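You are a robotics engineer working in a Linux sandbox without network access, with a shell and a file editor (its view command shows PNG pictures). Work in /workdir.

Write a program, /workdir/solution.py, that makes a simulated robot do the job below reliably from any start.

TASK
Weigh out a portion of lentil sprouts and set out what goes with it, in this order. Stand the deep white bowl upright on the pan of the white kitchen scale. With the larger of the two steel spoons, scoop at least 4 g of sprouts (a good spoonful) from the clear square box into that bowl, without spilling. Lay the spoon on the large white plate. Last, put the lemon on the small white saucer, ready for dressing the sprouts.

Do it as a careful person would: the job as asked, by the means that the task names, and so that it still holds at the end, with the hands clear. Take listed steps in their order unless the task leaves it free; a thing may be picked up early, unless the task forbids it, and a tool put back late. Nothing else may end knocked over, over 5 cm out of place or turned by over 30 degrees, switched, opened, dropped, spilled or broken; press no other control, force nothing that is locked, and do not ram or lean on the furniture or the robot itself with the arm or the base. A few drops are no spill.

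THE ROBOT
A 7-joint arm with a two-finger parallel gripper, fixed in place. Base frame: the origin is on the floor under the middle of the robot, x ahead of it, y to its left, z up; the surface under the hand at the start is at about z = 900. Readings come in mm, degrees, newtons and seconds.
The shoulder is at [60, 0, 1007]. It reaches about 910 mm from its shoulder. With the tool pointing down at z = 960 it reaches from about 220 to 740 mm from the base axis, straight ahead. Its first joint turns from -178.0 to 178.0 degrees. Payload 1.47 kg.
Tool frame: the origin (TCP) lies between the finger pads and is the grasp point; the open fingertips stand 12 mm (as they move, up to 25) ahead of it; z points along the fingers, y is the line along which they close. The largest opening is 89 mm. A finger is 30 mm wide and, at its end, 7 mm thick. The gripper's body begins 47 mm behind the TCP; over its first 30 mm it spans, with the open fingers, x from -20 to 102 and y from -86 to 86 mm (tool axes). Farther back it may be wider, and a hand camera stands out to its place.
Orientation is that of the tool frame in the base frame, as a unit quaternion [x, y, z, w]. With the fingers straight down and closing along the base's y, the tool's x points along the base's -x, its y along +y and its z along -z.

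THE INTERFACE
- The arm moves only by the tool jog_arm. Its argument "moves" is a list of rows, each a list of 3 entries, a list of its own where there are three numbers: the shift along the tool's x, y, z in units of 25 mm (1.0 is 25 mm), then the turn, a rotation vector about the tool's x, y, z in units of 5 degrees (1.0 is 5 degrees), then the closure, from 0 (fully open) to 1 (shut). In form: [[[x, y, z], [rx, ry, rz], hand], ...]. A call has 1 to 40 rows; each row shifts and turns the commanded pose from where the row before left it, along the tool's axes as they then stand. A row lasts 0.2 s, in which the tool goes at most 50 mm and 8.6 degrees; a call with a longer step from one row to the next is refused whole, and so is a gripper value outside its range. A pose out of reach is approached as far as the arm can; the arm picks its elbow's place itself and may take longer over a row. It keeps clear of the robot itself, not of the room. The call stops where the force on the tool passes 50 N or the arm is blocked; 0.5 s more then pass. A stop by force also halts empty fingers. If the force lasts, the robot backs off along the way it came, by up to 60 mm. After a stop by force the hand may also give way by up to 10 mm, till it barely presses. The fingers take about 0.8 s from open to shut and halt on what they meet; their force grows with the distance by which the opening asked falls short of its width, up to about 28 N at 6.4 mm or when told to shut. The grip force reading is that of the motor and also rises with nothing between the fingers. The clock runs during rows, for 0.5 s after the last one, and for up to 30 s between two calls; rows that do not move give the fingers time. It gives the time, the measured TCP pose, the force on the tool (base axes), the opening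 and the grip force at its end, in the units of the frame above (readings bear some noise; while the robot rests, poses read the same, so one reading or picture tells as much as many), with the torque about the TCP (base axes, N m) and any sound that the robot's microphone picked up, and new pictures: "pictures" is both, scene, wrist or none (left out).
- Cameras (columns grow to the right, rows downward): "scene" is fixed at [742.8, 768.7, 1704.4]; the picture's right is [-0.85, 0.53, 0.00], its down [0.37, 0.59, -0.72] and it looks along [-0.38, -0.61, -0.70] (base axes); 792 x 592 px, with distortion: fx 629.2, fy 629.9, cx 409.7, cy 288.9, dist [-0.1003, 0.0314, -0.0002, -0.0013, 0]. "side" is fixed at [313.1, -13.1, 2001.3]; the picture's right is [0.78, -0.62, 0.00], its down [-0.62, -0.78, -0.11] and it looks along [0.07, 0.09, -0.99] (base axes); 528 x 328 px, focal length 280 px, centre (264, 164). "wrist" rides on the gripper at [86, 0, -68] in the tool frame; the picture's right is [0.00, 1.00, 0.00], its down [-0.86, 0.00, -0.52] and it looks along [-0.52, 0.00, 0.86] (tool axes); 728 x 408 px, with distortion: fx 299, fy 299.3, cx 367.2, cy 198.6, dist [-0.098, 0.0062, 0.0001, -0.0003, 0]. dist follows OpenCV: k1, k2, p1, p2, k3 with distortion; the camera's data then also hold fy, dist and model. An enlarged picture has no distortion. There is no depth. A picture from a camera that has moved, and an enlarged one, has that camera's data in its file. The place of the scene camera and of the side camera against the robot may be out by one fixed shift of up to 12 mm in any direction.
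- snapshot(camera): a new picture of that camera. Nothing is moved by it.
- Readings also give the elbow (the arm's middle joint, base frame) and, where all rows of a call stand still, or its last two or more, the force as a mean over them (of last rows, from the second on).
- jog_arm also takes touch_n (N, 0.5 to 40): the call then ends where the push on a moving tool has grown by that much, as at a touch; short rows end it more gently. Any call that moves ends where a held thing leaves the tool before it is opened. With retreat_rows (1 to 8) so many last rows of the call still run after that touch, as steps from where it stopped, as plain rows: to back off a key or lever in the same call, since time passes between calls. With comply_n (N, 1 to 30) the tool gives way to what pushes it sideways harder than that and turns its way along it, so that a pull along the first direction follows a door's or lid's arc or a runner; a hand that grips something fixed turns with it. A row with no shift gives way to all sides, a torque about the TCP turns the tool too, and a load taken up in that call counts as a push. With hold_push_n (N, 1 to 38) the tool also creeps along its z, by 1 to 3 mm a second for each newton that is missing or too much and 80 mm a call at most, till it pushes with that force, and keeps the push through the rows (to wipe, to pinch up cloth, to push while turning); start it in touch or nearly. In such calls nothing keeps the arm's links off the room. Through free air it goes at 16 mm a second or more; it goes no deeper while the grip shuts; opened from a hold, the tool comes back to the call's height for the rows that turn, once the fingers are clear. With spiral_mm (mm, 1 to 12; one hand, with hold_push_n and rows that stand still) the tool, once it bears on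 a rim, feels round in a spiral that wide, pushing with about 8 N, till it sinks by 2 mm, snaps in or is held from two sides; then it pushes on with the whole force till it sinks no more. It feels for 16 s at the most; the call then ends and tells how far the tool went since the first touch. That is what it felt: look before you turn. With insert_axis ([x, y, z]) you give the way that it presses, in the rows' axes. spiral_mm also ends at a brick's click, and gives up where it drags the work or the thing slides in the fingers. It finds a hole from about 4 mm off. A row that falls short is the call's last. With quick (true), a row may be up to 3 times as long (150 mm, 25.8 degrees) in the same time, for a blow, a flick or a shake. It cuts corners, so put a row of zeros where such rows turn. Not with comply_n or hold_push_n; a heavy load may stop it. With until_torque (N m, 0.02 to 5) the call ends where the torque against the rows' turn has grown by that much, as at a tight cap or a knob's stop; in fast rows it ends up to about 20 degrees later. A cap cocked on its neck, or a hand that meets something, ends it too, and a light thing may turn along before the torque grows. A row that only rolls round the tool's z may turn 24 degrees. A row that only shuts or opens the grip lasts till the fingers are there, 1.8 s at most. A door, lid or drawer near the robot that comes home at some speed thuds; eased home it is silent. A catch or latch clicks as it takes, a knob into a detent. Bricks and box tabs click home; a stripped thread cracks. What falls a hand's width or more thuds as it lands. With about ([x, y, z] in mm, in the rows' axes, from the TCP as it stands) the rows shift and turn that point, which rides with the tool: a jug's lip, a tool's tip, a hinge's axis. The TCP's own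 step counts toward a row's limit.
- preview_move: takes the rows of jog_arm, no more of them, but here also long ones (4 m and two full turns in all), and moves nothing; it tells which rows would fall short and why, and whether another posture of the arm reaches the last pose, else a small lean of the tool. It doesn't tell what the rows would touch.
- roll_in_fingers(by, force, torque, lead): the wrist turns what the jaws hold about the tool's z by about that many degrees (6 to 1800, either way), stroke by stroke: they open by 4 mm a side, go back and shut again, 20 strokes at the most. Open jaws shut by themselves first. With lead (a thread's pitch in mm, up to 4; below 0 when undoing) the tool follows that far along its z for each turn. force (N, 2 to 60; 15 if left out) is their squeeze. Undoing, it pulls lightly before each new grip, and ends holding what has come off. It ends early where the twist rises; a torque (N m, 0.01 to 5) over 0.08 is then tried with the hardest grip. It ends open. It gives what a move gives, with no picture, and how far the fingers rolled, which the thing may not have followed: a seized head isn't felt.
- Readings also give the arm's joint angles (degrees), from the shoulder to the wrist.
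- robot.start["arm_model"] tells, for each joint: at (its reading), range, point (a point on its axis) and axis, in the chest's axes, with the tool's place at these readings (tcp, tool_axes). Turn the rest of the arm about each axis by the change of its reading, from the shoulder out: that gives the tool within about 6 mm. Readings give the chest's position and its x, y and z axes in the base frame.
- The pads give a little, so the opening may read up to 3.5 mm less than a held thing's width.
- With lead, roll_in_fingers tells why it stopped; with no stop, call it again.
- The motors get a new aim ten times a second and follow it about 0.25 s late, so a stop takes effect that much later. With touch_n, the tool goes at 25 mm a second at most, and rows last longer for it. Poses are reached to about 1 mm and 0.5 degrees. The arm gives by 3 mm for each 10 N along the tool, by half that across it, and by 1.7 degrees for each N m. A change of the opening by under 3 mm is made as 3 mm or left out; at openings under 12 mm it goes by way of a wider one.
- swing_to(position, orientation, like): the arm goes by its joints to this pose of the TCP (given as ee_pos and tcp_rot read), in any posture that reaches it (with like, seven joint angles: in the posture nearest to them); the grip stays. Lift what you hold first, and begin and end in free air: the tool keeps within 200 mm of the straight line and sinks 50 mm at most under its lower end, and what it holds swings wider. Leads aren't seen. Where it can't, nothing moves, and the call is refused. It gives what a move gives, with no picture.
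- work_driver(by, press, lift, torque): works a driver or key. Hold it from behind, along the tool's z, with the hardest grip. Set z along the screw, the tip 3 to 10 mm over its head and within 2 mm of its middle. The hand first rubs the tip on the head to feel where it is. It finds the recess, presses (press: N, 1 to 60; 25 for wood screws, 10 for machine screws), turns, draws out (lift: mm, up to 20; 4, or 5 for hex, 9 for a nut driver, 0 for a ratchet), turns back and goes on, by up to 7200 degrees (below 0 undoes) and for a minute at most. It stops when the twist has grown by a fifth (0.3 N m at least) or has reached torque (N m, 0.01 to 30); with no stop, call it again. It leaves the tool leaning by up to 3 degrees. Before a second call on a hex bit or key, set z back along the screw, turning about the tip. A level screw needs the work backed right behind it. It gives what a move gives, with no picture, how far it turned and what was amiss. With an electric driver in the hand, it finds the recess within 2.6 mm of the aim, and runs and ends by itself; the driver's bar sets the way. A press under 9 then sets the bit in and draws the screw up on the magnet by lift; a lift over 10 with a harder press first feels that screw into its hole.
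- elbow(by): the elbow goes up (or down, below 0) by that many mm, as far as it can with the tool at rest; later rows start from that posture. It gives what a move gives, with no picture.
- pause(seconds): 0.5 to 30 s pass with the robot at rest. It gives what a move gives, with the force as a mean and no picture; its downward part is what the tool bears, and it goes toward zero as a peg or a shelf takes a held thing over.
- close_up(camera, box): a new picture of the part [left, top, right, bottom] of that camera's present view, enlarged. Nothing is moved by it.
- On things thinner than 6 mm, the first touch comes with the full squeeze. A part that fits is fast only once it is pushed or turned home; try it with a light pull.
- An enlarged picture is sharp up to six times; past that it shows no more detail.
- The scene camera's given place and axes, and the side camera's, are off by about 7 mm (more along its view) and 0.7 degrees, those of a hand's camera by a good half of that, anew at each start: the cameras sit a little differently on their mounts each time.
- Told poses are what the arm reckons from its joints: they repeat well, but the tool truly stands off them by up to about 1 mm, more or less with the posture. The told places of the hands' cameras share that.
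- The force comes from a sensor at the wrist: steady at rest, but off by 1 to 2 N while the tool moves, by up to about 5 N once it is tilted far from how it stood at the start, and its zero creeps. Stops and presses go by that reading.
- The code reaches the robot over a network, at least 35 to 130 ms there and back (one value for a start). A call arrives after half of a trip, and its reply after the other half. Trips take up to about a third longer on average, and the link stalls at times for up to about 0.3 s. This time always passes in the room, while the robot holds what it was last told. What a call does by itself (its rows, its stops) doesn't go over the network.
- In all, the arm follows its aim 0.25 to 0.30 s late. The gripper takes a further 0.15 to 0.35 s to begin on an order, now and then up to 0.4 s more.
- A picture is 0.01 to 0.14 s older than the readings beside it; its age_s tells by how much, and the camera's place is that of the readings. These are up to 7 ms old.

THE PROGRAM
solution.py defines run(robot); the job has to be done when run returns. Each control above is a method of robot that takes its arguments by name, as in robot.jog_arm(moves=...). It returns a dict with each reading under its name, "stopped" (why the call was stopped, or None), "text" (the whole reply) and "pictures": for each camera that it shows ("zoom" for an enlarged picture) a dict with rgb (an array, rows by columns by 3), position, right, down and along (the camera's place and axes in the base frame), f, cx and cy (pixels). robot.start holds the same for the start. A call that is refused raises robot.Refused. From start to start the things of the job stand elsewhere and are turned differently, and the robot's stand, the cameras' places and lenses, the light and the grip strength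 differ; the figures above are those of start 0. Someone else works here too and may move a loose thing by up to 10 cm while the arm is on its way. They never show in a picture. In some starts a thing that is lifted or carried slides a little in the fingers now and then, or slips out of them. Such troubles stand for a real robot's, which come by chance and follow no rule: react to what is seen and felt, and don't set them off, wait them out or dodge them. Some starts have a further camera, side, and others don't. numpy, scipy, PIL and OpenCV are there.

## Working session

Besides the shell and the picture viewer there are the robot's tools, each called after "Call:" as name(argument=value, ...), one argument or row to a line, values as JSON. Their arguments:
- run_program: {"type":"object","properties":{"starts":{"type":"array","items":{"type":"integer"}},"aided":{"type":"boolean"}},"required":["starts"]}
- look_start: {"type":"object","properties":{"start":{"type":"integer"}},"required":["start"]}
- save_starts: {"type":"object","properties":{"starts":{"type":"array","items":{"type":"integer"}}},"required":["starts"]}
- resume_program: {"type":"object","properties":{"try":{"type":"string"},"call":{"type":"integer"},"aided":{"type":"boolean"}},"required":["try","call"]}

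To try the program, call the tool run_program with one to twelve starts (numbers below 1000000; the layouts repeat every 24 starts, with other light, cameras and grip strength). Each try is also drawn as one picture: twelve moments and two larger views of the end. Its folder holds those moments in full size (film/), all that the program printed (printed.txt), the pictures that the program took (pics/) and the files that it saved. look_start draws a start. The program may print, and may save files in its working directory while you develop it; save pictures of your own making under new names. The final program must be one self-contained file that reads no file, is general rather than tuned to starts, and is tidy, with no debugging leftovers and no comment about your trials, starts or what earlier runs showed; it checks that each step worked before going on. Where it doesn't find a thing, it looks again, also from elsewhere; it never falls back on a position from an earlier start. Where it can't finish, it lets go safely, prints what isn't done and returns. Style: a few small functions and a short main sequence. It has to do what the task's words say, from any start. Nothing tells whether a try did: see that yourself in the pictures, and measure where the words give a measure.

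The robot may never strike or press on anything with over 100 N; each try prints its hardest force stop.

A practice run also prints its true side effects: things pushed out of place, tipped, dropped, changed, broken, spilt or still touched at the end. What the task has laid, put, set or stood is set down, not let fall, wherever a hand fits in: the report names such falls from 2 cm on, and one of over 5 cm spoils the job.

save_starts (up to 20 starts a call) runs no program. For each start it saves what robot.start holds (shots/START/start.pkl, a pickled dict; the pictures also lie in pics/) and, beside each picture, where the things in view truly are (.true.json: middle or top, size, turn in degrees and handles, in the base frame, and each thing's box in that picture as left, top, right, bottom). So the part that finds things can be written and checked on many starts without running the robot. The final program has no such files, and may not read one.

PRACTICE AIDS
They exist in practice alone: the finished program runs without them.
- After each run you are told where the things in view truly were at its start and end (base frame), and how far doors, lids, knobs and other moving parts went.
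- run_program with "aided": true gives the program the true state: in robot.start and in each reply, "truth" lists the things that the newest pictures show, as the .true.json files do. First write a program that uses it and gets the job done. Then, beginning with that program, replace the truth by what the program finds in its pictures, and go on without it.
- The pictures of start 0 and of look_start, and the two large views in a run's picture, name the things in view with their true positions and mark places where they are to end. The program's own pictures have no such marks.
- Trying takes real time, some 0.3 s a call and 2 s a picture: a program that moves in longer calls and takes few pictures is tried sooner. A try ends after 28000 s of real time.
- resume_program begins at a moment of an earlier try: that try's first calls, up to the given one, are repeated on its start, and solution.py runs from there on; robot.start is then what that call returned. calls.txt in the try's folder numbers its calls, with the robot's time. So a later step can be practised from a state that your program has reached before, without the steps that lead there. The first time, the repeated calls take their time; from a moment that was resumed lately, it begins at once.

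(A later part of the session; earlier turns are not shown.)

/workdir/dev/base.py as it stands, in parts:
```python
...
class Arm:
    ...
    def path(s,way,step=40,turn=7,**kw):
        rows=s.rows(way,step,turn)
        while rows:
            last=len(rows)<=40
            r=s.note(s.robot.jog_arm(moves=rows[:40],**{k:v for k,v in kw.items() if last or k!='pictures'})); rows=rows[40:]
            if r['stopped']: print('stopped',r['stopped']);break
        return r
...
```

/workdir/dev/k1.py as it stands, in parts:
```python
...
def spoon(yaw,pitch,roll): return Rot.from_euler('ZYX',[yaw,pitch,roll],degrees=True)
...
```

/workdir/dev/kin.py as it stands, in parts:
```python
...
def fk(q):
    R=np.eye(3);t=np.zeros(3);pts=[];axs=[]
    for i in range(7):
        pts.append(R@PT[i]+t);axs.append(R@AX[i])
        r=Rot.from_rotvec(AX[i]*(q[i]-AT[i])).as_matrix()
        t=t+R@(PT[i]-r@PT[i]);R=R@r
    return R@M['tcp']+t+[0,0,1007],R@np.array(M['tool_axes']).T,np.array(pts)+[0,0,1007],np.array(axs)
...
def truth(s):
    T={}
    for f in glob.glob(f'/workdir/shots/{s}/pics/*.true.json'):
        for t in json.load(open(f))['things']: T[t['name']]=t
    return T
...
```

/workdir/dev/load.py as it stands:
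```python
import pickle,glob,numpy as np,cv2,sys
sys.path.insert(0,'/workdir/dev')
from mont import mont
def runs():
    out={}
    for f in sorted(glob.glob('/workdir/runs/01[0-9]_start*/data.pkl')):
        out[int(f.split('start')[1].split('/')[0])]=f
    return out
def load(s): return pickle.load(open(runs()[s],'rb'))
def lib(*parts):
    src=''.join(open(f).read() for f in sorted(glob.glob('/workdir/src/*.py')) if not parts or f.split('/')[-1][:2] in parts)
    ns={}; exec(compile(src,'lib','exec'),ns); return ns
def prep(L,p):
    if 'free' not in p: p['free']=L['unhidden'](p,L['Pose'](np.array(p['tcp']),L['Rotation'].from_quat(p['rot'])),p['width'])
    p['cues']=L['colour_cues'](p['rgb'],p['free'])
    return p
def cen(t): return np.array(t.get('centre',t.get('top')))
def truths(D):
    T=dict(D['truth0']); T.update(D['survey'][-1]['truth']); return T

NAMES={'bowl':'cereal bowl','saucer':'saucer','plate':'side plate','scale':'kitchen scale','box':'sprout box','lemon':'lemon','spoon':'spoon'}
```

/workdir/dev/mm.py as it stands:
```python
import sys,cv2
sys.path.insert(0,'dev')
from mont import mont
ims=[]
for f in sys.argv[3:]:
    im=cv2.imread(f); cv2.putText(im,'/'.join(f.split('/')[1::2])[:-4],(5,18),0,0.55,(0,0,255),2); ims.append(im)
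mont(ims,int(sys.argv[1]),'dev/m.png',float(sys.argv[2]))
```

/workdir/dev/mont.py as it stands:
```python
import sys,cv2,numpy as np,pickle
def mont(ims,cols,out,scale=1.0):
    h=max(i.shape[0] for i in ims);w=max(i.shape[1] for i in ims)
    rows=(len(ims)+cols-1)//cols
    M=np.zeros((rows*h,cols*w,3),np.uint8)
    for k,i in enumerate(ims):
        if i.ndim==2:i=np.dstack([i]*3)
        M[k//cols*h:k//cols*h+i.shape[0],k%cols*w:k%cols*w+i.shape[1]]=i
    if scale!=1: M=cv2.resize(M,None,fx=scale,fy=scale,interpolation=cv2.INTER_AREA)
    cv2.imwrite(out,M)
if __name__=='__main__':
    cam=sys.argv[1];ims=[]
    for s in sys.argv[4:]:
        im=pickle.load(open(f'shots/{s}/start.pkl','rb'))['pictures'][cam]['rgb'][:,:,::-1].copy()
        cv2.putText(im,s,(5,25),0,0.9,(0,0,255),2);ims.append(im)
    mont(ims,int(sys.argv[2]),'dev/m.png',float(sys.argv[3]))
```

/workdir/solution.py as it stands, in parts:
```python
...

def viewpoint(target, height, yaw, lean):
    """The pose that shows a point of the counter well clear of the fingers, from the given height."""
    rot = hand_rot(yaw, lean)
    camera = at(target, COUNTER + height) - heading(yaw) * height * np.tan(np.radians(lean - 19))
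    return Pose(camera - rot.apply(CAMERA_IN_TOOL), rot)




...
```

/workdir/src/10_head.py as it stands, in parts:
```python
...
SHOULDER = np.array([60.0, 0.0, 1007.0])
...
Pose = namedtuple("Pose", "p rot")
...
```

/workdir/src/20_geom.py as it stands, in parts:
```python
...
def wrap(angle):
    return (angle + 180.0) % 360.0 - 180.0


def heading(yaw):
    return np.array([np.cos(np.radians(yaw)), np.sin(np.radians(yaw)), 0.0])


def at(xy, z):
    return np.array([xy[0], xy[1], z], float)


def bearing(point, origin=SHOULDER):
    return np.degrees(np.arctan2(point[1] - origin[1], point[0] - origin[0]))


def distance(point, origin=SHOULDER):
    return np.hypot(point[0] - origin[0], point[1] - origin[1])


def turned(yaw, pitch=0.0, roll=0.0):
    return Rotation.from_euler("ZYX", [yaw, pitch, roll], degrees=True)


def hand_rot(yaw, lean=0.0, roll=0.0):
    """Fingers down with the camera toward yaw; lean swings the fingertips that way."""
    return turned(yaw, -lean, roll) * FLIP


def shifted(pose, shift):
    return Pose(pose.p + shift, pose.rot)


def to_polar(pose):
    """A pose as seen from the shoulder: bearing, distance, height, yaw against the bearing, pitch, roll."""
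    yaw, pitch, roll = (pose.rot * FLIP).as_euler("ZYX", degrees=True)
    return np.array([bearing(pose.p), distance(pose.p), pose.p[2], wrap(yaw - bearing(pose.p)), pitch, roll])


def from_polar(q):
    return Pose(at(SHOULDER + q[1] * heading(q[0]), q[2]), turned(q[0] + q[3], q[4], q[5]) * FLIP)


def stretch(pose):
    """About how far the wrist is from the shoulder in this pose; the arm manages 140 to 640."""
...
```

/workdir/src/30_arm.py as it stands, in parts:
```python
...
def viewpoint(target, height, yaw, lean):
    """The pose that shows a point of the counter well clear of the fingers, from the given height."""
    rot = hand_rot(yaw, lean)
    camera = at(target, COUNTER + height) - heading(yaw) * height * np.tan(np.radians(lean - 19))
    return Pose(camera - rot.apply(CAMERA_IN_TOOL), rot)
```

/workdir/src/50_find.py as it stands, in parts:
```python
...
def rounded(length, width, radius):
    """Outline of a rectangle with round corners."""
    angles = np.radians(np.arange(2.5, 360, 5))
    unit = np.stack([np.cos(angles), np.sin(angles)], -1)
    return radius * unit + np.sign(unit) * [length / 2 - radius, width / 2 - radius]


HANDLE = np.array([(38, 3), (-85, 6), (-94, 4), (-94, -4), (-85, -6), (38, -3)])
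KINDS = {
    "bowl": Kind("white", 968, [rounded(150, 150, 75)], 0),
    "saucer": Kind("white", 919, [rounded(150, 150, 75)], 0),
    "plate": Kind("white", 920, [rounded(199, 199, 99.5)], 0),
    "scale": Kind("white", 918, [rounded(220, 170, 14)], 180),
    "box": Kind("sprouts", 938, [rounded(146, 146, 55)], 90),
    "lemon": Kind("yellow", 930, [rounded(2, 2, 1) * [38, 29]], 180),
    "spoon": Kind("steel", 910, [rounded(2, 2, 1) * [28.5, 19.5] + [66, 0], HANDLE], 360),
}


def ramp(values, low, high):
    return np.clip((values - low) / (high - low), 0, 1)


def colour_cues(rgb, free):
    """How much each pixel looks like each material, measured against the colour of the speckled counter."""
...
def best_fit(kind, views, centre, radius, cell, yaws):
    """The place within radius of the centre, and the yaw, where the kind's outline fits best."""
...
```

```bash
cd /workdir && python3 - <<'E'
import sys; sys.path.insert(0,'dev')
from load import *
import kin
from scipy.optimize import least_squares
L=lib(); globals().update(L)
np.set_printoptions(precision=1,suppress=True,linewidth=200)
def ik0(pose,q0):
    def f(x):
        q=np.insert(x,2,0); P,Q,_,_=kin.fk(q)
        return np.r_[(pose.p-P)/300,Rotation.from_matrix(pose.rot.as_matrix()@Q.T).as_rotvec()]
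    r=least_squares(f,np.radians(np.delete(q0,2))); return np.degrees(np.insert(r.x,2,0)),r.cost
for pose in (Pose(np.array([460,0,1180.]),hand_rot(0)),Pose(np.array([460,0,1150.]),hand_rot(0)),viewpoint(SHOULDER+400*heading(0),380,90,19),viewpoint(SHOULDER+400*heading(0),380,-90,19)):
    q,c=ik0(pose,[0,-10,0,90,0,90,-to_polar(pose)[3]]); print(to_polar(pose),q,c,kin.fk(np.radians(q))[2][3])
# layout table
for s in range(24):
    if s==21: continue
    T=kin.truth(s); b=T['sprout box']; sp=T['spoon']; le=T['lemon']; bo=T['cereal bowl']
    c=cen(sp); R=turned(b['yaw']).inv()
    poly=rounded(176,176,60).astype(np.float32)
    d=lambda p:-cv2.pointPolygonTest(poly,tuple(R.apply(p-cen(b))[:2].astype(float)),True)
    print(s,'spoon b%4.0f d%4.0f psi%5.0f gripgap%4.0f tipgap%4.0f | lemon b%4.0f d%4.0f psi%5.0f box%4.0f bowl%4.0f| bowl b%4.0f d%4.0f'%(bearing(c),distance(c),wrap(sp['yaw']-bearing(c)),d(c),d(c+94*heading(sp['yaw'])),bearing(cen(le)),distance(cen(le)),wrap(le['yaw']-bearing(cen(le))),d(cen(le)),distance(cen(le),cen(bo))-75,bearing(cen(bo)),distance(cen(bo))))
E
fc-list 2>/dev/null | head; find / -iname "*.ttf" -o -iname "*.otf" 2>/dev/null | head; ls runs/005_start0/pics runs/006_start0/pics | grep -v json | tr '\n' ' '
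```

```text
[   0.  400. 1180.    0.    0.    0.] [ -0.  -11.2   0.   93.6  -0.   97.6  -0. ] 3.258290962215348e-18 [  54.8    0.  1304.6]
[   0.  400. 1150.    0.    0.    0.] [ -0.  -13.    0.  100.5  -0.   92.5  -0. ] 3.675474658889328e-18 [  45.2    0.  1304.3]
[  -8.4  404.4 1187.7   98.4  -19.    -0. ] [ -20.    -6.4    0.    88.4   18.4  103.9 -106.5] 5.473091915941835e-23 [  78.5   -6.7 1304. ]
[   8.4  404.4 1187.7  -98.4  -19.    -0. ] [ 20.   -6.4   0.   88.4 -18.4 103.9 106.5] 5.480505183724649e-23 [  78.4    6.8 1304. ]
0 spoon b   6 d 311 psi   -6 gripgap 112 tipgap  18 | lemon b  -8 d 350 psi -155 box  94 bowl 100| bowl b -36 d 380
1 spoon b   0 d 306 psi  139 gripgap 116 tipgap 189 | lemon b -20 d 351 psi   20 box 118 bowl  57| bowl b -39 d 398
2 spoon b  71 d 487 psi  -85 gripgap 126 tipgap  54 | lemon b  41 d 448 psi    4 box 117 bowl  57| bowl b  26 d 478
3 spoon b -18 d 349 psi -172 gripgap 131 tipgap 206 | lemon b -47 d 348 psi    2 box 117 bowl  74| bowl b -72 d 312
4 spoon b  70 d 394 psi  142 gripgap 133 tipgap 225 | lemon b  50 d 419 psi -170 box  94 bowl  88| bowl b  27 d 403
5 spoon b  30 d 264 psi -121 gripgap 193 tipgap 208 | lemon b  11 d 337 psi  -44 box 101 bowl 132| bowl b -24 d 355
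6 spoon b  33 d 303 psi -131 gripgap 167 tipgap 201 | lemon b   9 d 359 psi   67 box 111 bowl 186| bowl b -28 d 430
7 spoon b  56 d 384 psi  -11 gripgap 112 tipgap  18 | lemon b  42 d 351 psi   66 box 155 bowl 120| bowl b  20 d 463
8 spoon b  66 d 393 psi  134 gripgap 122 tipgap 207 | lemon b  50 d 363 psi  -11 box 144 bowl  78| bowl b  25 d 338
9 spoon b  65 d 396 psi  145 gripgap 118 tipgap 209 | lemon b  48 d 398 psi   -3 box 117 bowl  76| bowl b  26 d 356
10 spoon b  63 d 441 psi -105 gripgap  85 tipgap  65 | lemon b  38 d 314 psi  -95 box 185 bowl 137| bowl b  13 d 453
11 spoon b  16 d 307 psi  -25 gripgap 126 tipgap  33 | lemon b  -8 d 349 psi  -76 box  95 bowl 113| bowl b -35 d 419
12 spoon b  68 d 441 psi   -0 gripgap 135 tipgap  56 | lemon b  52 d 453 psi  175 box 101 bowl  64| bowl b  35 d 453
13 spoon b  56 d 344 psi  177 gripgap 151 tipgap 244 | lemon b  40 d 398 psi   49 box  99 bowl 118| bowl b  15 d 454
14 spoon b   6 d 311 psi   -6 gripgap 112 tipgap  18 | lemon b  -9 d 299 psi   30 box 138 bowl 120| bowl b -37 d 393
15 spoon b  30 d 358 psi  -30 gripgap 112 tipgap  18 | lemon b  21 d 312 psi  152 box 140 bowl 238| bowl b -23 d 450
16 spoon b  38 d 407 psi -149 gripgap 102 tipgap 135 | lemon b  17 d 282 psi  137 box 170 bowl 103| bowl b -13 d 350
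17 spoon b  14 d 320 psi  -14 gripgap 112 tipgap  18 | lemon b  24 d 408 psi   63 box  55 bowl 288| bowl b -33 d 344
18 spoon b  58 d 306 psi   76 gripgap 191 tipgap 193 | lemon b  41 d 423 psi -120 box 101 bowl  90| bowl b  19 d 441
19 spoon b  72 d 394 psi  -54 gripgap 138 tipgap  55 | lemon b  59 d 317 psi  164 box 184 bowl  99| bowl b  32 d 385
20 spoon b  22 d 347 psi   -9 gripgap 150 tipgap  61 | lemon b   1 d 328 psi    6 box 155 bowl 115| bowl b -25 d 424
22 spoon b  35 d 434 psi  -43 gripgap 116 tipgap  22 | lemon b  19 d 428 psi  -94 box  71 bowl 153| bowl b -13 d 331
23 spoon b  15 d 357 psi  -94 gripgap  91 tipgap  59 | lemon b  13 d 246 psi -160 box 184 bowl 271| bowl b -44 d 413
runs/005_start0/pics: 000_scene.png 000_side.png 000_wrist.png 002_wrist.png 009_zoom.png 010_wrist.png 014_zoom.png 016_wrist.png 018_wrist.png 019_wrist.png 025_zoom.png 026_wrist.png 028_zoom.png  runs/006_start0/pics: 029_zoom.png 030_scene.png 031_wrist.png 032_wrist.png 033_zoom.png 034_wrist.png 036_zoom.png 037_wrist.png 038_zoom.png 039_wrist.png 041_zoom.png 042_wrist.png 044_wrist.png 045_zoom.png 046_wrist.png 047_wrist.png 048_zoom.png 049_wrist.png 051_wrist.png 052_zoom.png 
```

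```bash
cd /workdir && python3 dev/mm.py 3 0.62 runs/005_start0/pics/{009_zoom,010_wrist,014_zoom,025_zoom,026_wrist,028_zoom}.png runs/006_start0/pics/{033_zoom,036_zoom,045_zoom,048_zoom,051_wrist,052_zoom}.png
```

```text
(no output)
```

View /workdir/dev/m.png

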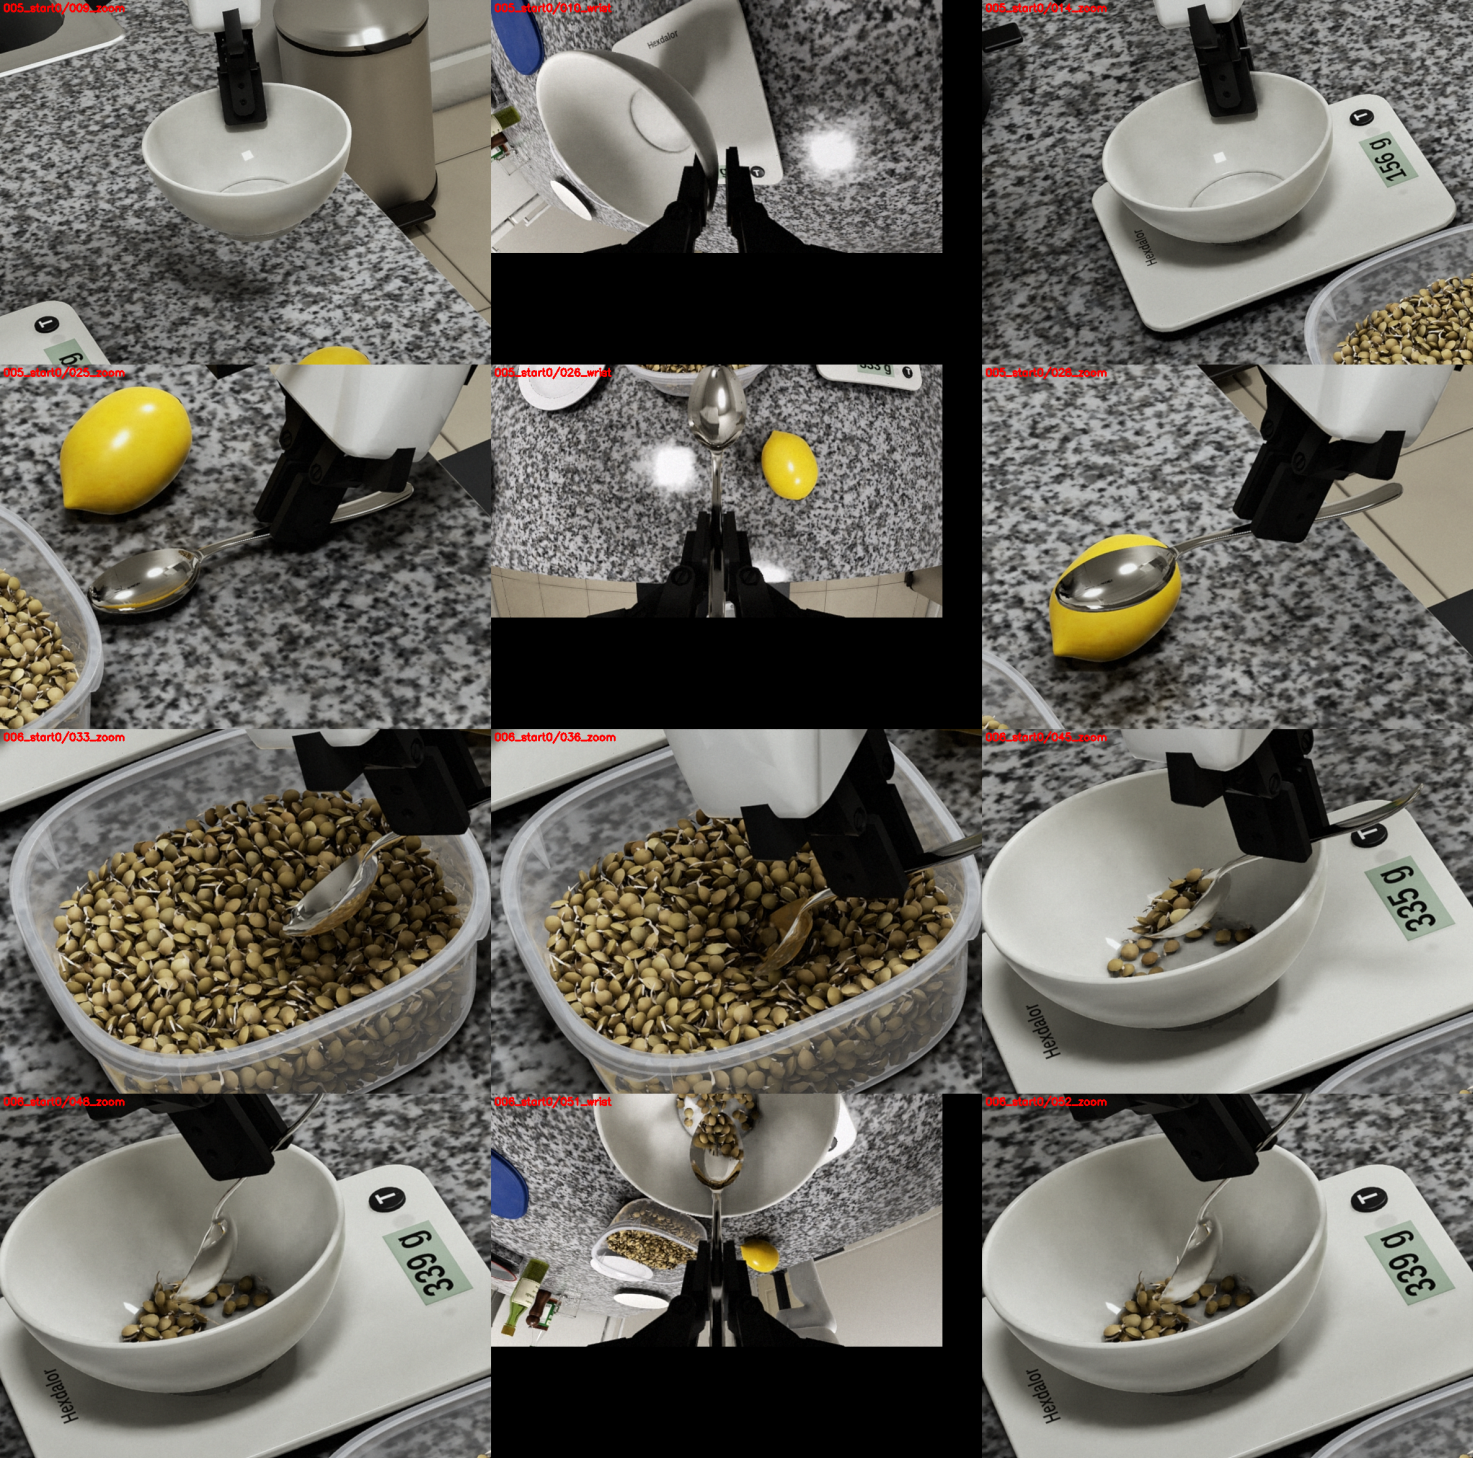

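```bash
cd /workdir && cat > src/10_head.py <<'E'
"""Weigh out lentil sprouts: bowl onto the scale, a spoonful into it, spoon onto the plate, lemon onto the saucer.

Lengths are in mm and angles in degrees, in the robot's base frame.
"""
from collections import namedtuple

import cv2
import numpy as np
from scipy.spatial.transform import Rotation

COUNTER = 900.0
SHOULDER = np.array([60.0, 0.0, 1007.0])
CAMERA_IN_TOOL = np.array([86.0, 0.0, -68.0])
FULL_OPENING = 89.0
UP = np.array([0.0, 0.0, 1.0])
FLIP = Rotation.from_euler("x", 180, degrees=True)

Pose = namedtuple("Pose", "p rot")
Kind = namedtuple("Kind", "cue height top parts symmetry")
Thing = namedtuple("Thing", "p yaw score")


class Setback(Exception):
    """A step did not go as planned."""
E
python3 - <<'E'
s=open('/workdir/src/20_geom.py').read()
s=s.replace('''def to_polar(pose):''','''def compose(outer, inner):
    return Pose(outer.p + outer.rot.apply(inner.p), outer.rot * inner.rot)


def inverse(pose):
    return Pose(-pose.rot.inv().apply(pose.p), pose.rot.inv())


def to_polar(pose):''')
s+='''

def viewpoint(target, height, yaw, lean):
    """The pose that shows a point of the counter well clear of the fingers, from the given height."""
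    rot = hand_rot(yaw, lean)
    camera = at(target, COUNTER + height) - heading(yaw) * height * np.tan(np.radians(lean - 19))
    return Pose(camera - rot.apply(CAMERA_IN_TOOL), rot)
'''
open('/workdir/src/20_geom.py','w').write(s)
E
cat > src/30_arm.py <<'E'


# ---------------------------------------------------------------- the arm

class Arm:
    """Moves the tool through poses given in the base frame and keeps the newest readings."""

    def __init__(self, robot):
        self.robot = robot
        self.state = robot.start
        self.closure = 0.0
        self.held = None
        self.in_hand = None

    @property
    def pose(self):
        return Pose(np.array(self.state["ee_pos"], float), Rotation.from_quat(self.state["tcp_rot"]))

    def rows(self, way, step, turn):
        rows, (p, rot) = [], self.pose
        for goal in way:
            shift, spin = goal.p - p, np.degrees((rot.inv() * goal.rot).as_rotvec())
            count = max(1, int(np.ceil(max(np.linalg.norm(shift) / step, np.linalg.norm(spin) / turn))))
            for _ in range(count):
                rows.append([list(rot.inv().apply(shift) / count / 25), list(spin / count / 5), self.closure])
                rot = rot * Rotation.from_rotvec(np.radians(spin) / count)
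            p = goal.p
        return rows

    def can_follow(self, way):
        reply = self.robot.preview_move(moves=self.rows(way, 1000, 90))
        return "row" not in str(reply.get("would fall short") or "")

    def follow(self, way, step=45, turn=8, **options):
        """Go through the poses; tells whether the move ended early at a touch, where touch_n asks for that."""
        rows = self.rows(way, step, turn)
        for first in range(0, len(rows), 40):
            self.state = self.robot.jog_arm(moves=rows[first:first + 40], **options)
            stopped = self.state["stopped"]
            if self.held and (self.state["width"] < 3 or "left the tool" in str(stopped)):
                lost, self.held = self.held, None
                raise Setback(f"the {lost} slipped out of the fingers")
            if stopped and "touch_n" in options:
                return True
            if stopped:
                raise Setback(stopped)
        if np.linalg.norm(self.pose.p - way[-1].p) > 10:
            raise Setback("the arm fell short")
        return False

    def route(self, way):
        """Poses that swing round the shoulder to the start of a way, if the arm can go there and along it."""
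        start, end = to_polar(self.pose), to_polar(way[0])
        wrist = self.state["joint angles"][6]
        start[3] = wrap(start[3] + wrist) - wrist
        windings = [w for w in (end[3], end[3] - np.copysign(360, end[3])) if abs(w) < 205]
        for end[3] in windings:
            span = np.abs(end - start) / [8, 90, 90, 16, 16, 16]
            swing = [from_polar(q) for q in np.linspace(start, end, int(span.max()) + 2)[1:]]
            if self.can_follow(swing + way[1:]):
                return swing
        return None

    def travel(self, ways, step=45, turn=8):
        """Go to the start of the first of these ways that the arm can follow, and tell which that is."""
        for _ in range(2):
            for index, way in enumerate(ways):
                swing = self.route(way)
                if swing:
                    self.follow(swing, step, turn)
                    return index
            if self.held:
                break
            self.regroup(bearing(ways[0][0].p))
        raise Setback("out of reach")

    def rise(self, height):
        if self.pose.p[2] < height - 5:
            self.follow([Pose(at(self.pose.p, height), self.pose.rot)], step=30)

    def regroup(self, toward, yaw=0.0):
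        """Bring the empty hand high above the counter, with the elbow up and the wrist unwound."""
        self.rise(1080)
        goal = from_polar([toward, 400, 1180, yaw, 0, 0])
        self.state = self.robot.swing_to(position=list(goal.p), orientation=list(goal.rot.as_quat()),
                                         like=[toward, -11, 0, 94, 0, 98, -yaw])

    def set_opening(self, width):
        self.closure = float(np.clip(1 - width / FULL_OPENING, 0, 1))
        self.follow([self.pose])
E
cat > src/40_view.py <<'E'


# ---------------------------------------------------------------- pictures

def project(pic, points):
    """Pixel columns and rows of base-frame points, far outside the picture where the lens can't see them."""
    offset = np.asarray(points, float) - pic["position"]
    depth = np.maximum(offset @ pic["along"], 1e-3)
    x, y = offset @ pic["right"] / depth, offset @ pic["down"] / depth
    k1, k2, p1, p2, k3 = pic.get("dist", np.zeros(5))
    r2 = np.minimum(x * x + y * y, 3.0)
    gain = 1 + r2 * (k1 + r2 * (k2 + r2 * k3))
    u = x * gain + 2 * p1 * x * y + p2 * (r2 + 2 * x * x)
    v = y * gain + 2 * p2 * x * y + p1 * (r2 + 2 * y * y)
    return np.stack([pic["cx"] + pic["f"] * u, pic["cy"] + pic.get("fy", pic["f"]) * v], -1).clip(-3e3, 3e3)


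def finger_corners(pose, opening):
    """Points round each of the two fingers."""
    tip = 14 if opening > 80 else 26
    return [pose.p + pose.rot.apply([(x, side * (opening / 2 + y), z) for x in (-18, 18)
                                     for y, z in ((-3, tip), (10, tip), (14, -10), (-5, -45), (28, -45))])
            for side in (-1, 1)]


def unhidden(pic, bodies):
    """Mask of the pixels that these convex bodies don't cover."""
    mask = np.ones(pic["rgb"].shape[:2], np.uint8)
    mask[-15:] = 0
    for body in bodies:
        cv2.fillConvexPoly(mask, cv2.convexHull(project(pic, body).astype(np.int32)), 0)
    return mask


class Chart:
    """A square of the counter seen from straight above; columns run along yaw, rows across it."""

    def __init__(self, centre, half, cell, yaw=0.0):
        steps = np.arange(-half, half + cell / 2, cell)
        along, across = np.meshgrid(steps, steps)
        self.points = at(centre, 0) + along[..., None] * heading(yaw) + across[..., None] * heading(yaw + 90)

    def draw(self, pic, image, height):
        """An image of this picture's size laid on the plane at that height, with zeros where it isn't seen."""
        pixels = project(pic, self.points + UP * height).astype(np.float32)
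        return cv2.remap(image.astype(np.float32), pixels, None, cv2.INTER_LINEAR)
E
python3 - <<'E'
s=open('/workdir/src/50_find.py').read()
a=s.index('KINDS = {'); b=s.index('def ramp')
s=s[:a]+'''KINDS = {
    "bowl": Kind("white", 968, 968, [rounded(150, 150, 75)], 0),
    "bowl on scale": Kind("white", 986, 986, [rounded(150, 150, 75)], 0),
    "saucer": Kind("white", 919, 919, [rounded(150, 150, 75)], 0),
    "plate": Kind("white", 920, 920, [rounded(199, 199, 99.5)], 0),
    "scale": Kind("white", 918, 921, [rounded(220, 170, 14)], 180),
    "box": Kind("sprouts", 938, 966, [rounded(146, 146, 55)], 90),
    "lemon": Kind("yellow", 930, 957, [rounded(2, 2, 1) * [38, 29]], 180),
    "spoon": Kind("steel", 910, 918, [rounded(2, 2, 1) * [28.5, 19.5] + [66, 0], HANDLE], 360),
}


'''+s[b:]
open('/workdir/src/50_find.py','w').write(s)
E
cat > src/60_eyes.py <<'E'


def ring(radius, height, stretched=1.0, shift=0.0):
    return np.column_stack([rounded(2, 2, 1) * [radius * stretched, radius] + [shift, 0], np.full(72, height)])


HELD_SHAPES = {
    "bowl": [np.vstack([ring(82, 4), ring(70, -35), ring(42, -72)])],
    "spoon": [np.vstack([ring(25, -6, 1.5), ring(25, 16, 1.5)]), ring(10, 0, 8, -95)],
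    "lemon": [np.vstack([ring(36, 0, 1.4), ring(26, 25, 1.4), ring(26, -25, 1.4)])],
}


class Eyes:
    """Looks through the wrist camera and remembers where the things were last seen."""

    def __init__(self, arm):
        self.arm = arm
        self.things = {}

    def view(self):
        arm = self.arm
        arm.follow([arm.pose], pictures="wrist")
        pic = dict(arm.state["pictures"]["wrist"])
        bodies = finger_corners(arm.pose, arm.state["width"])
        if arm.held:
            held = compose(arm.pose, arm.in_hand)
            bodies += [held.p + held.rot.apply(shape) for shape in HELD_SHAPES[arm.held]]
        pic["free"] = unhidden(pic, bodies)
        pic["cues"] = colour_cues(pic["rgb"], pic["free"])
        return pic

    def work_bearing(self):
        """Which way the sprout box lies, roughly, going by the fixed camera."""
        pic = dict(self.arm.robot.snapshot(camera="scene")["pictures"]["scene"])
        pic["free"] = unhidden(pic, [])
        pic["cues"] = colour_cues(pic["rgb"], pic["free"])
        return bearing(best_fit(KINDS["box"], [pic], SHOULDER, 850, 4, range(0, 90, 15)).p)

    def survey(self, names):
        """Sweep the camera over the counter until these things are found."""
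        arm, views = self.arm, []
        middle = bearing(self.things["box"].p) if "box" in self.things else self.work_bearing()
        arm.regroup(middle - 50, 90)
        arm.set_opening(FULL_OPENING)
        for reach, bearings in ((400, np.arange(-45, 54, 14)), (500, np.arange(66, -70, -18))):
            for toward in middle + bearings:
                arm.travel([[viewpoint(SHOULDER + reach * heading(toward), 380, toward + 90, 19)]])
                views.append(self.view())
            found = {name: locate(name, views, SHOULDER + 300 * heading(middle), 680) for name in names}
            self.things.update({name: thing for name, thing in found.items() if thing.score > 0.45})
            missing = [name for name, thing in found.items() if thing.score <= 0.45]
            if not missing:
                return
        raise Setback(f"can't find the {' and '.join(missing)}")

    def glance(self, name, views):
        """Look for a thing near where it was; tells whether it is there."""
        known = self.things[name]
        thing = locate(name, views, known.p, 130)
        if thing.score < (0.2 if self.arm.held == "bowl" else 0.4):
            return False
        symmetry = KINDS[name].symmetry or 360
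        self.things[name] = thing._replace(yaw=known.yaw + wrap((thing.yaw - known.yaw) * 360 / symmetry) * symmetry / 360)
        return True

    def find(self, name):
        """Look for a thing from here, then from higher up and from either side."""
        here, views = self.arm.pose, []
        side = heading(bearing(here.p) + 90)
        inward = -heading(bearing(here.p)) * np.interp(stretch(here), [400, 600], [0, 60])
        for shift in (None, 70 * UP + inward, 70 * (UP + side) + inward, 70 * (UP - side) + inward):
            if shift is not None:
                if not self.arm.can_follow([shifted(here, shift)]):
                    continue
                self.arm.follow([shifted(here, shift)], step=20)
            views.append(self.view())
            if self.glance(name, views):
                return self.things[name]
        raise Setback(f"lost sight of the {name}")

    def clearance(self, points, ignore=()):
        """The least sideways gap between these points and the things that reach up to them."""
        gaps = [100.0]
        for name, thing in self.things.items():
            kind = KINDS[name]
            if name not in ignore:
                outline = np.vstack(kind.parts).astype(np.float32) * (1.2 if name == "box" else 1)
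                local = turned(-thing.yaw).apply(points - thing.p)[points[:, 2] < kind.top + 8]
                gaps += [-cv2.pointPolygonTest(cv2.convexHull(outline), (x, y), True) for x, y, _ in local]
        return min(gaps)
E
cat > src/70_handle.py <<'E'


# ---------------------------------------------------------------- picking up and putting down

def line_up(arm, eyes, name, plan, step=45, turn=8):
    """Hover at the start of one of the ways that plan(thing) offers, until the thing is seen to stay put."""
    for _ in range(4):
        before = eyes.things[name]
        order = ranked(plan(before), eyes, arm.state["width"], (name, arm.held))
        choice = order[arm.travel([plan(before)[index] for index in order], step, turn)]
        now = eyes.find(name)
        way = plan(now)[choice]
        if distance(now.p, before.p) < 20 and np.linalg.norm(way[0].p - arm.pose.p) < 30 and arm.can_follow(way):
            return way
    raise Setback(f"can't line up with the {name}")


def ranked(ways, eyes, opening, ignore):
    """The ways' numbers in their given order, but those last that graze a neighbour or strain the arm."""
    def cost(index):
        end = ways[index][-1]
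        gap = eyes.clearance(np.vstack(finger_corners(end, opening)), ignore)
        return index + 2 * max(0, 12 - gap) + 0.2 * max(0, stretch(end) - 610)
    return sorted(range(len(ways)), key=cost)


def way_in(grip):
    near = shifted(grip, -30 * grip.rot.apply(UP))
    return [shifted(near, 80 * UP), near, grip]


def pick_up(arm, eyes, name, plan, frame, opening, widths):
    """Grip a thing; frame(grip, thing) tells where it then is, so that it can be carried by its own pose."""
    arm.set_opening(opening)
    way = line_up(arm, eyes, name, lambda thing: [way_in(grip) for grip in plan(thing)])
    arm.follow([shifted(way[0], -25 * UP)])
    if arm.follow(way[1:], step=5, touch_n=6) and np.linalg.norm(arm.pose.p - way[-1].p) > 5:
        raise Setback(f"the fingers met something over the {name}")
    arm.set_opening(0)
    if not widths[0] < arm.state["width"] < widths[1]:
        arm.set_opening(opening)
        raise Setback(f"the grip on the {name} is not right")
    arm.held, arm.in_hand = name, compose(inverse(arm.pose), frame(arm.pose, eyes.things[name]))


def holding_at(arm, pose):
    """The tool pose that brings the held thing to this pose."""
    return compose(pose, inverse(arm.in_hand))


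def put_down(arm, eyes, name, plan, hover, touch, opening):
    """Lower the held thing onto the named one, at one of the poses that plan(thing) offers, and let go."""
    def ways(thing):
        return [[shifted(holding_at(arm, pose), hover * UP), holding_at(arm, pose)] for pose in plan(thing)]
    above, rest = line_up(arm, eyes, name, ways, step=30, turn=6)
    arm.follow([above], step=15)
    if not arm.follow([shifted(rest, 12 * UP)], step=5, touch_n=touch):
        if not arm.follow([shifted(rest, -15 * UP)], step=1.5, touch_n=touch):
            raise Setback(f"nothing bears the {arm.held}")
    let_go(arm, opening)


def let_go(arm, opening):
    arm.held = None
    arm.set_opening(opening)
    near = shifted(arm.pose, -35 * arm.pose.rot.apply(UP))
    arm.follow([near], step=12)
    arm.follow([shifted(near, 60 * UP)], step=30)
E
cat > src/80_steps.py <<'E'


# ---------------------------------------------------------------- the bowl

RIM_RADIUS = 73.0
WALL_SLOPE = 20.0


def bowl_grips(bowl):
    """Grips on the rim, with one finger inside and both along the wall."""
    grips = []
    for round_rim in (100, 70, 130, 40, 160):
        for side in (1, -1):
            outward = bearing(bowl.p) - side * round_rim
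            grips.append(Pose(at(bowl.p + RIM_RADIUS * heading(outward), 966),
                              hand_rot(outward + 90 * side, 0, WALL_SLOPE * side)))
    return grips


def bowl_frame(grip, _):
    """The middle of the rim, with x pointing away from the fingers."""
    inward = bearing(grip.rot.apply(UP), (0, 0))
    return Pose(at(grip.p + RIM_RADIUS * heading(inward), 968), turned(inward))


def pan_of(scale):
    return scale.p + 18 * heading(scale.yaw)


def stand_bowl(arm, eyes):
    pick_up(arm, eyes, "bowl", bowl_grips, bowl_frame, 50, (5, 22))
    arm.follow([shifted(arm.pose, 45 * UP)], step=10)
    put_down(arm, eyes, "scale", lambda scale: [Pose(at(pan_of(scale), 986), turned(bearing(scale.p) + swing))
                                                for swing in (0, 25, -25)], 40, 3.5, 40)
    del eyes.things["bowl"]
    eyes.things["bowl on scale"] = Thing(at(pan_of(eyes.things["scale"]), 986), 0, 0)
    look_at(arm, eyes, eyes.things["scale"].p)
    eyes.view()


def look_at(arm, eyes, target):
    lean = np.interp(distance(target), [300, 800], [10, 42])
    arm.travel([[viewpoint(target, height, bearing(target) + yaw, lean)] for height, yaw in ((300, 0), (260, 0), (300, 60))])


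# ---------------------------------------------------------------- the spoon

HEAD = np.array([65.0, 0.0, 10.0])
SCOOP = [(-25, 1010, 38), (-22, 962, 40), (-10, 940, 40), (2, 927, 38), (25, 924, 29), (35, 945, 17), (30, 975, 3),
         (15, 1010, -3)]
POUR = [(1015, -3, 0), (990, 20, 10), (975, 32, 45), (973, 35, 72)]


def spoon_grips(spoon):
    """Grips on the handle just behind the neck, leaning back so that the head can dip."""
    rots = [hand_rot(spoon.yaw, lean) for lean in (30, 22, 14)]
    return [Pose(at(spoon.p + 4 * heading(spoon.yaw), COUNTER + 2) - rot.apply([-15, 0, 25]), rot) for rot in rots]


def spoon_frame(grip, spoon):
    """The middle of the head, with x along the spoon."""
    return Pose(at(spoon.p, COUNTER) + turned(spoon.yaw).apply(HEAD), turned(spoon.yaw))


def scoop(arm, eyes):
    def ways(box):
        return [[holding_at(arm, Pose(at(box.p + along * heading(yaw), z), turned(yaw, pitch)))
                 for along, z, pitch in [(-40, 1060, 0)] + SCOOP]
                for yaw in bearing(box.p) - np.array([35, 55, 75, 95])]
    way = line_up(arm, eyes, "box", ways)
    arm.follow(way[1:3], step=20)
    arm.follow(way[3:], step=8, turn=4)


def pour(arm, eyes):
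    def ways(bowl):
        return [[holding_at(arm, Pose(at(bowl.p - 12 * heading(yaw), z), turned(yaw, pitch, roll)))
                 for z, pitch, roll in POUR] for yaw in bearing(bowl.p) - np.array([32, 18, 45, 5])]
    way = line_up(arm, eyes, "bowl on scale", ways, step=18, turn=3)
    arm.follow(way, step=8, turn=6)
    arm.follow(way[-2::-1], step=20)


def serve_sprouts(arm, eyes):
    arm.regroup(bearing(eyes.things["spoon"].p))
    pick_up(arm, eyes, "spoon", spoon_grips, spoon_frame, 34, (3.5, 14))
    arm.follow([shifted(arm.pose, 20 * UP)], step=6)
    arm.rise(1030)
    scoop(arm, eyes)
    pour(arm, eyes)
    look_at(arm, eyes, eyes.things["scale"].p + 70 * heading(bearing(eyes.things["scale"].p) + 90))
    eyes.view()


def lay_spoon(arm, eyes):
    def poses(plate):
        rots = [turned(bearing(plate.p) + swing, 3) for swing in (0, -40, 40, -80, 80)]
        return [Pose(at(plate.p, 914) + rot.apply(HEAD), rot) for rot in rots]
    put_down(arm, eyes, "plate", poses, 90, 2.0, 30)


# ---------------------------------------------------------------- the lemon

def place_lemon(arm, eyes):
    saucer = at(eyes.things["saucer"].p, 945)
    lean = next((lean for lean in (10, 18, 26) if stretch(Pose(saucer + 70 * UP, hand_rot(bearing(saucer), lean))) < 610), 34)

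    def grips(lemon):
        yaws = sorted((lemon.yaw, lemon.yaw + 180), key=lambda yaw: abs(wrap(yaw - bearing(lemon.p))))
        return [Pose(at(lemon.p, 934), hand_rot(yaw, lean)) for yaw in yaws]

    def frame(grip, lemon):
        return Pose(at(grip.p, 929), turned(bearing(grip.rot.apply([1, 0, 0]), (0, 0))))

    arm.regroup(bearing(eyes.things["lemon"].p))
    pick_up(arm, eyes, "lemon", grips, frame, FULL_OPENING, (48, 68))
    arm.follow([shifted(arm.pose, 85 * UP)], step=15)
    put_down(arm, eyes, "saucer", lambda saucer: [Pose(at(saucer.p, 936), turned(bearing(saucer.p) + swing))
                                                  for swing in (0, 20, -20)], 80, 2.5, 75)
E
cat > src/90_main.py <<'E'


# ---------------------------------------------------------------- the job

def run(robot):
    arm = Arm(robot)
    eyes = Eyes(arm)
    eyes.survey(["bowl", "scale", "spoon", "box", "plate", "lemon", "saucer"])
    face_scale(eyes)
    for step in (stand_bowl, serve_sprouts, lay_spoon, place_lemon):
        step(arm, eyes)
    arm.regroup(bearing(arm.pose.p))


def face_scale(eyes):
    scale = eyes.things["scale"]
    if abs(wrap(scale.yaw - bearing(scale.p))) > 90:
        eyes.things["scale"] = scale._replace(yaw=scale.yaw + 180)
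E
cat > dev/debug.py <<'E'


# ---- dev only
import pickle, traceback
_N={'bowl':'cereal bowl','bowl on scale':'cereal bowl','saucer':'saucer','plate':'side plate','scale':'kitchen scale','box':'sprout box','lemon':'lemon','spoon':'spoon'}
_LOG=[]; _T={}; _V=[]; _S={}
def _log(*a): _LOG.append(' '.join(str(x) for x in a))
def _truth(r):
    for t in r.get('truth') or []:
        o=_T.get(t['name']); _T[t['name']]=t
        if o and 'centre' in t and t['name'] in _N.values() and np.linalg.norm(np.subtract(o['centre'],t['centre']))>4 and _N.get(_S['arm'].held)!=t['name']:
            _log('  MOVED',t['name'],o['centre'],o.get('yaw'),'->',t['centre'],t.get('yaw'),'tilt',t.get('tilt'))
_view=Eyes.view
def _view2(self):
    p=_view(self); a=self.arm; _truth(a.state)
    q={k:v for k,v in p.items() if k!='cues'}; q.update(truth=dict(_T),tcp=a.pose.p,rot=a.pose.rot.as_quat(),width=a.state['width'],held=a.held,t=a.state['t'],things={k:tuple(v) for k,v in self.things.items()},
        in_hand=(a.in_hand.p,a.in_hand.rot.as_quat()) if a.held else None)
    _V.append(q)
    t=_T.get(_N.get(a.held))
    if t:
        h=compose(a.pose,a.in_hand); c=h.p+h.rot.apply({'bowl':[0,0,-34],'spoon':[-65,0,-1],'lemon':[0,0,0]}[a.held])
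        _log('  in hand',a.held,'off',h.rot.inv().apply(t['centre']-c).round(),'tilt',t.get('tilt'),'w',a.state['width'])
    return p
Eyes.view=_view2
_locate=locate
def locate(name,views,centre,radius,*a,**k):
    f=_locate(name,views,centre,radius,*a,**k); t=_T.get(_N.get(name))
    _log('  see',name,'v%d'%(len(_V)-1),'%.2f'%f.score,f.p[:2].round(),f.yaw,'err',(f.p-t['centre'])[:2].round() if t else None)
    if _V: _V[-1].setdefault('asks',[]).append((name,len(views),np.array(centre),radius))
    return f
_follow=Arm.follow
def _follow2(self,way,*a,**k):
    _S['arm']=self
    try: return _follow(self,way,*a,**k)
    finally:
        s=self.state
        if 'pictures' not in k: _log('%.1f'%s['t'],to_polar(self.pose).round().astype(int),np.round(s['joint angles']).astype(int),'F',s['force'],'w',s['width'],self.held or '',(s['stopped'] or '')[:60],'touch' if 'touch_n' in k else '')
Arm.follow=_follow2
_can=Arm.can_follow
def _can2(self,way):
    ok=_can(self,way)
    if not ok: _log('  no way',to_polar(way[-1]).round(),self.robot.preview_move(moves=self.rows(way,1000,90))['text'][:170])
    return ok
Arm.can_follow=_can2
_Setback=Setback.__init__
def _sb(self,*a): _log('SETBACK',*a); Exception.__init__(self,*a)
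Setback.__init__=_sb
_run=run
def run(robot):
    try: _run(robot)
    except Exception as e:
        _log(traceback.format_exc()); print('FAILED',repr(e))
    open('log.txt','w').write('\n'.join(_LOG)+'\n'); pickle.dump(_V,open('views.pkl','wb'))
E
cat > dev/noscoop.py <<'E'
SCOOP = [(a, max(z, 985), p) for a, z, p in SCOOP]
E
cat > build.sh <<'E'
#!/bin/sh
cd /workdir; cat src/*.py "$@" > solution.py; python3 -m py_compile solution.py && wc -l solution.py
E
chmod +x build.sh; ./build.sh dev/debug.py dev/noscoop.py
```

```text
671 solution.py
```

Call:
run_program(
  starts=[60,61],
  aided=true,
)

```text
start 60: the program ran to its end; ended at 172 s after 120 calls; force stops 0; side effects: lemon is still touched; picture: runs/013_start60/film.png
truly, at the start (base frame, mm): cereal bowl middle [432.0, 258.0, 934.0], turned 66.0 degrees; kitchen scale pan top [619.0, 432.0, 918.0], turned -45.0 degrees; spoon middle [223.0, 410.0, 909.0], turned 68.0 degrees; sprout box middle [403.0, 545.0, 933.0], turned -45.0 degrees; side plate middle [114.0, 572.0, 910.0], turned 124.0 degrees; lemon middle [336.0, 359.0, 928.0], turned -133.0 degrees; saucer middle [274.0, 760.0, 909.0], turned 74.0 degrees
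truly, at the end (base frame, mm): cereal bowl middle [618.0, 439.0, 952.0], turned -10.0 degrees; kitchen scale pan top [619.0, 432.0, 918.0], turned -45.0 degrees; spoon middle [115.0, 572.0, 922.0], turned 85.0 degrees; sprout box middle [403.0, 545.0, 933.0], turned -45.0 degrees; side plate middle [114.0, 572.0, 910.0], turned 124.0 degrees; lemon middle [258.0, 700.0, 1085.0], turned -100.0 degrees; saucer middle [274.0, 760.0, 909.0], turned 74.0 degrees; bottle cap middle [240.0, 938.0, 1086.0], turned -25.0 degrees; oil bottle middle [240.0, 938.0, 996.0], turned -25.0 degrees; box lid middle [544.0, 828.0, 905.0], turned -45.0 degrees; fruit dish middle [291.0, 1087.0, 938.0], turned -45.0 degrees; tumbler middle [0.0, 990.0, 946.0], turned -45.0 degrees
truly, parts that move: kitchen scale tare button slides from 0 (shut) to 2 (open) mm: -0 at the start, -0 to -0 on the way, -0 at the end; kettle switch turns from 0 (shut) to 14 (open) degrees: 0 at the start, 0 to 0 on the way, 0 at the end; dial turns from 0 (shut) to 355 (open) degrees: 0 at the start, 0 to 0 on the way, 0 at the end; kettle lid turns from 0 (shut) to 82 (open) degrees: -0 at the start, -0 to -0 on the way, -0 at the end; left bowl cupboard door turns from 0 (shut) to 108 (open) degrees: 0 at the start, 0 to 0 on the way, 0 at the end
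FAILED Setback("can't line up with the saucer")

start 61: the program ran to its end; ended at 167 s after 108 calls; force stops 0; side effects: none; picture: runs/013_start61/film.png
truly, at the start (base frame, mm): cereal bowl middle [498.0, 120.0, 934.0], turned 39.0 degrees; kitchen scale pan top [654.0, 326.0, 918.0], turned -45.0 degrees; spoon middle [252.0, 286.0, 909.0], turned -127.0 degrees; sprout box middle [438.0, 439.0, 933.0], turned -45.0 degrees; side plate middle [123.0, 460.0, 910.0], turned 116.0 degrees; lemon middle [363.0, 258.0, 928.0], turned 89.0 degrees; saucer middle [362.0, 653.0, 909.0], turned -144.0 degrees
truly, at the end (base frame, mm): cereal bowl middle [657.0, 327.0, 952.0], turned -27.0 degrees; kitchen scale pan top [654.0, 326.0, 918.0], turned -45.0 degrees; spoon middle [121.0, 462.0, 922.0], turned 80.0 degrees; sprout box middle [438.0, 439.0, 933.0], turned -45.0 degrees; side plate middle [123.0, 460.0, 910.0], turned 116.0 degrees; lemon middle [360.0, 650.0, 932.0], turned 68.0 degrees; saucer middle [362.0, 653.0, 909.0], turned -144.0 degrees
truly, parts that move: kitchen scale tare button slides from 0 (shut) to 2 (open) mm: -0 at the start, -0 to -0 on the way, -0 at the end; kettle switch turns from 0 (shut) to 14 (open) degrees: 0 at the start, 0 to 0 on the way, 0 at the end; dial turns from 0 (shut) to 355 (open) degrees: 0 at the start, 0 to 0 on the way, 0 at the end; kettle lid turns from 0 (shut) to 82 (open) degrees: -0 at the start, -0 to -0 on the way, -0 at the end; left bowl cupboard door turns from 0 (shut) to 108 (open) degrees: 0 at the start, 0 to 0 on the way, 0 at the end; cupboard lamp switch rocker turns from -7 (shut) to 7 (open) degrees: -7 at the start, -7 to -7 on the way, -7 at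 the end
```

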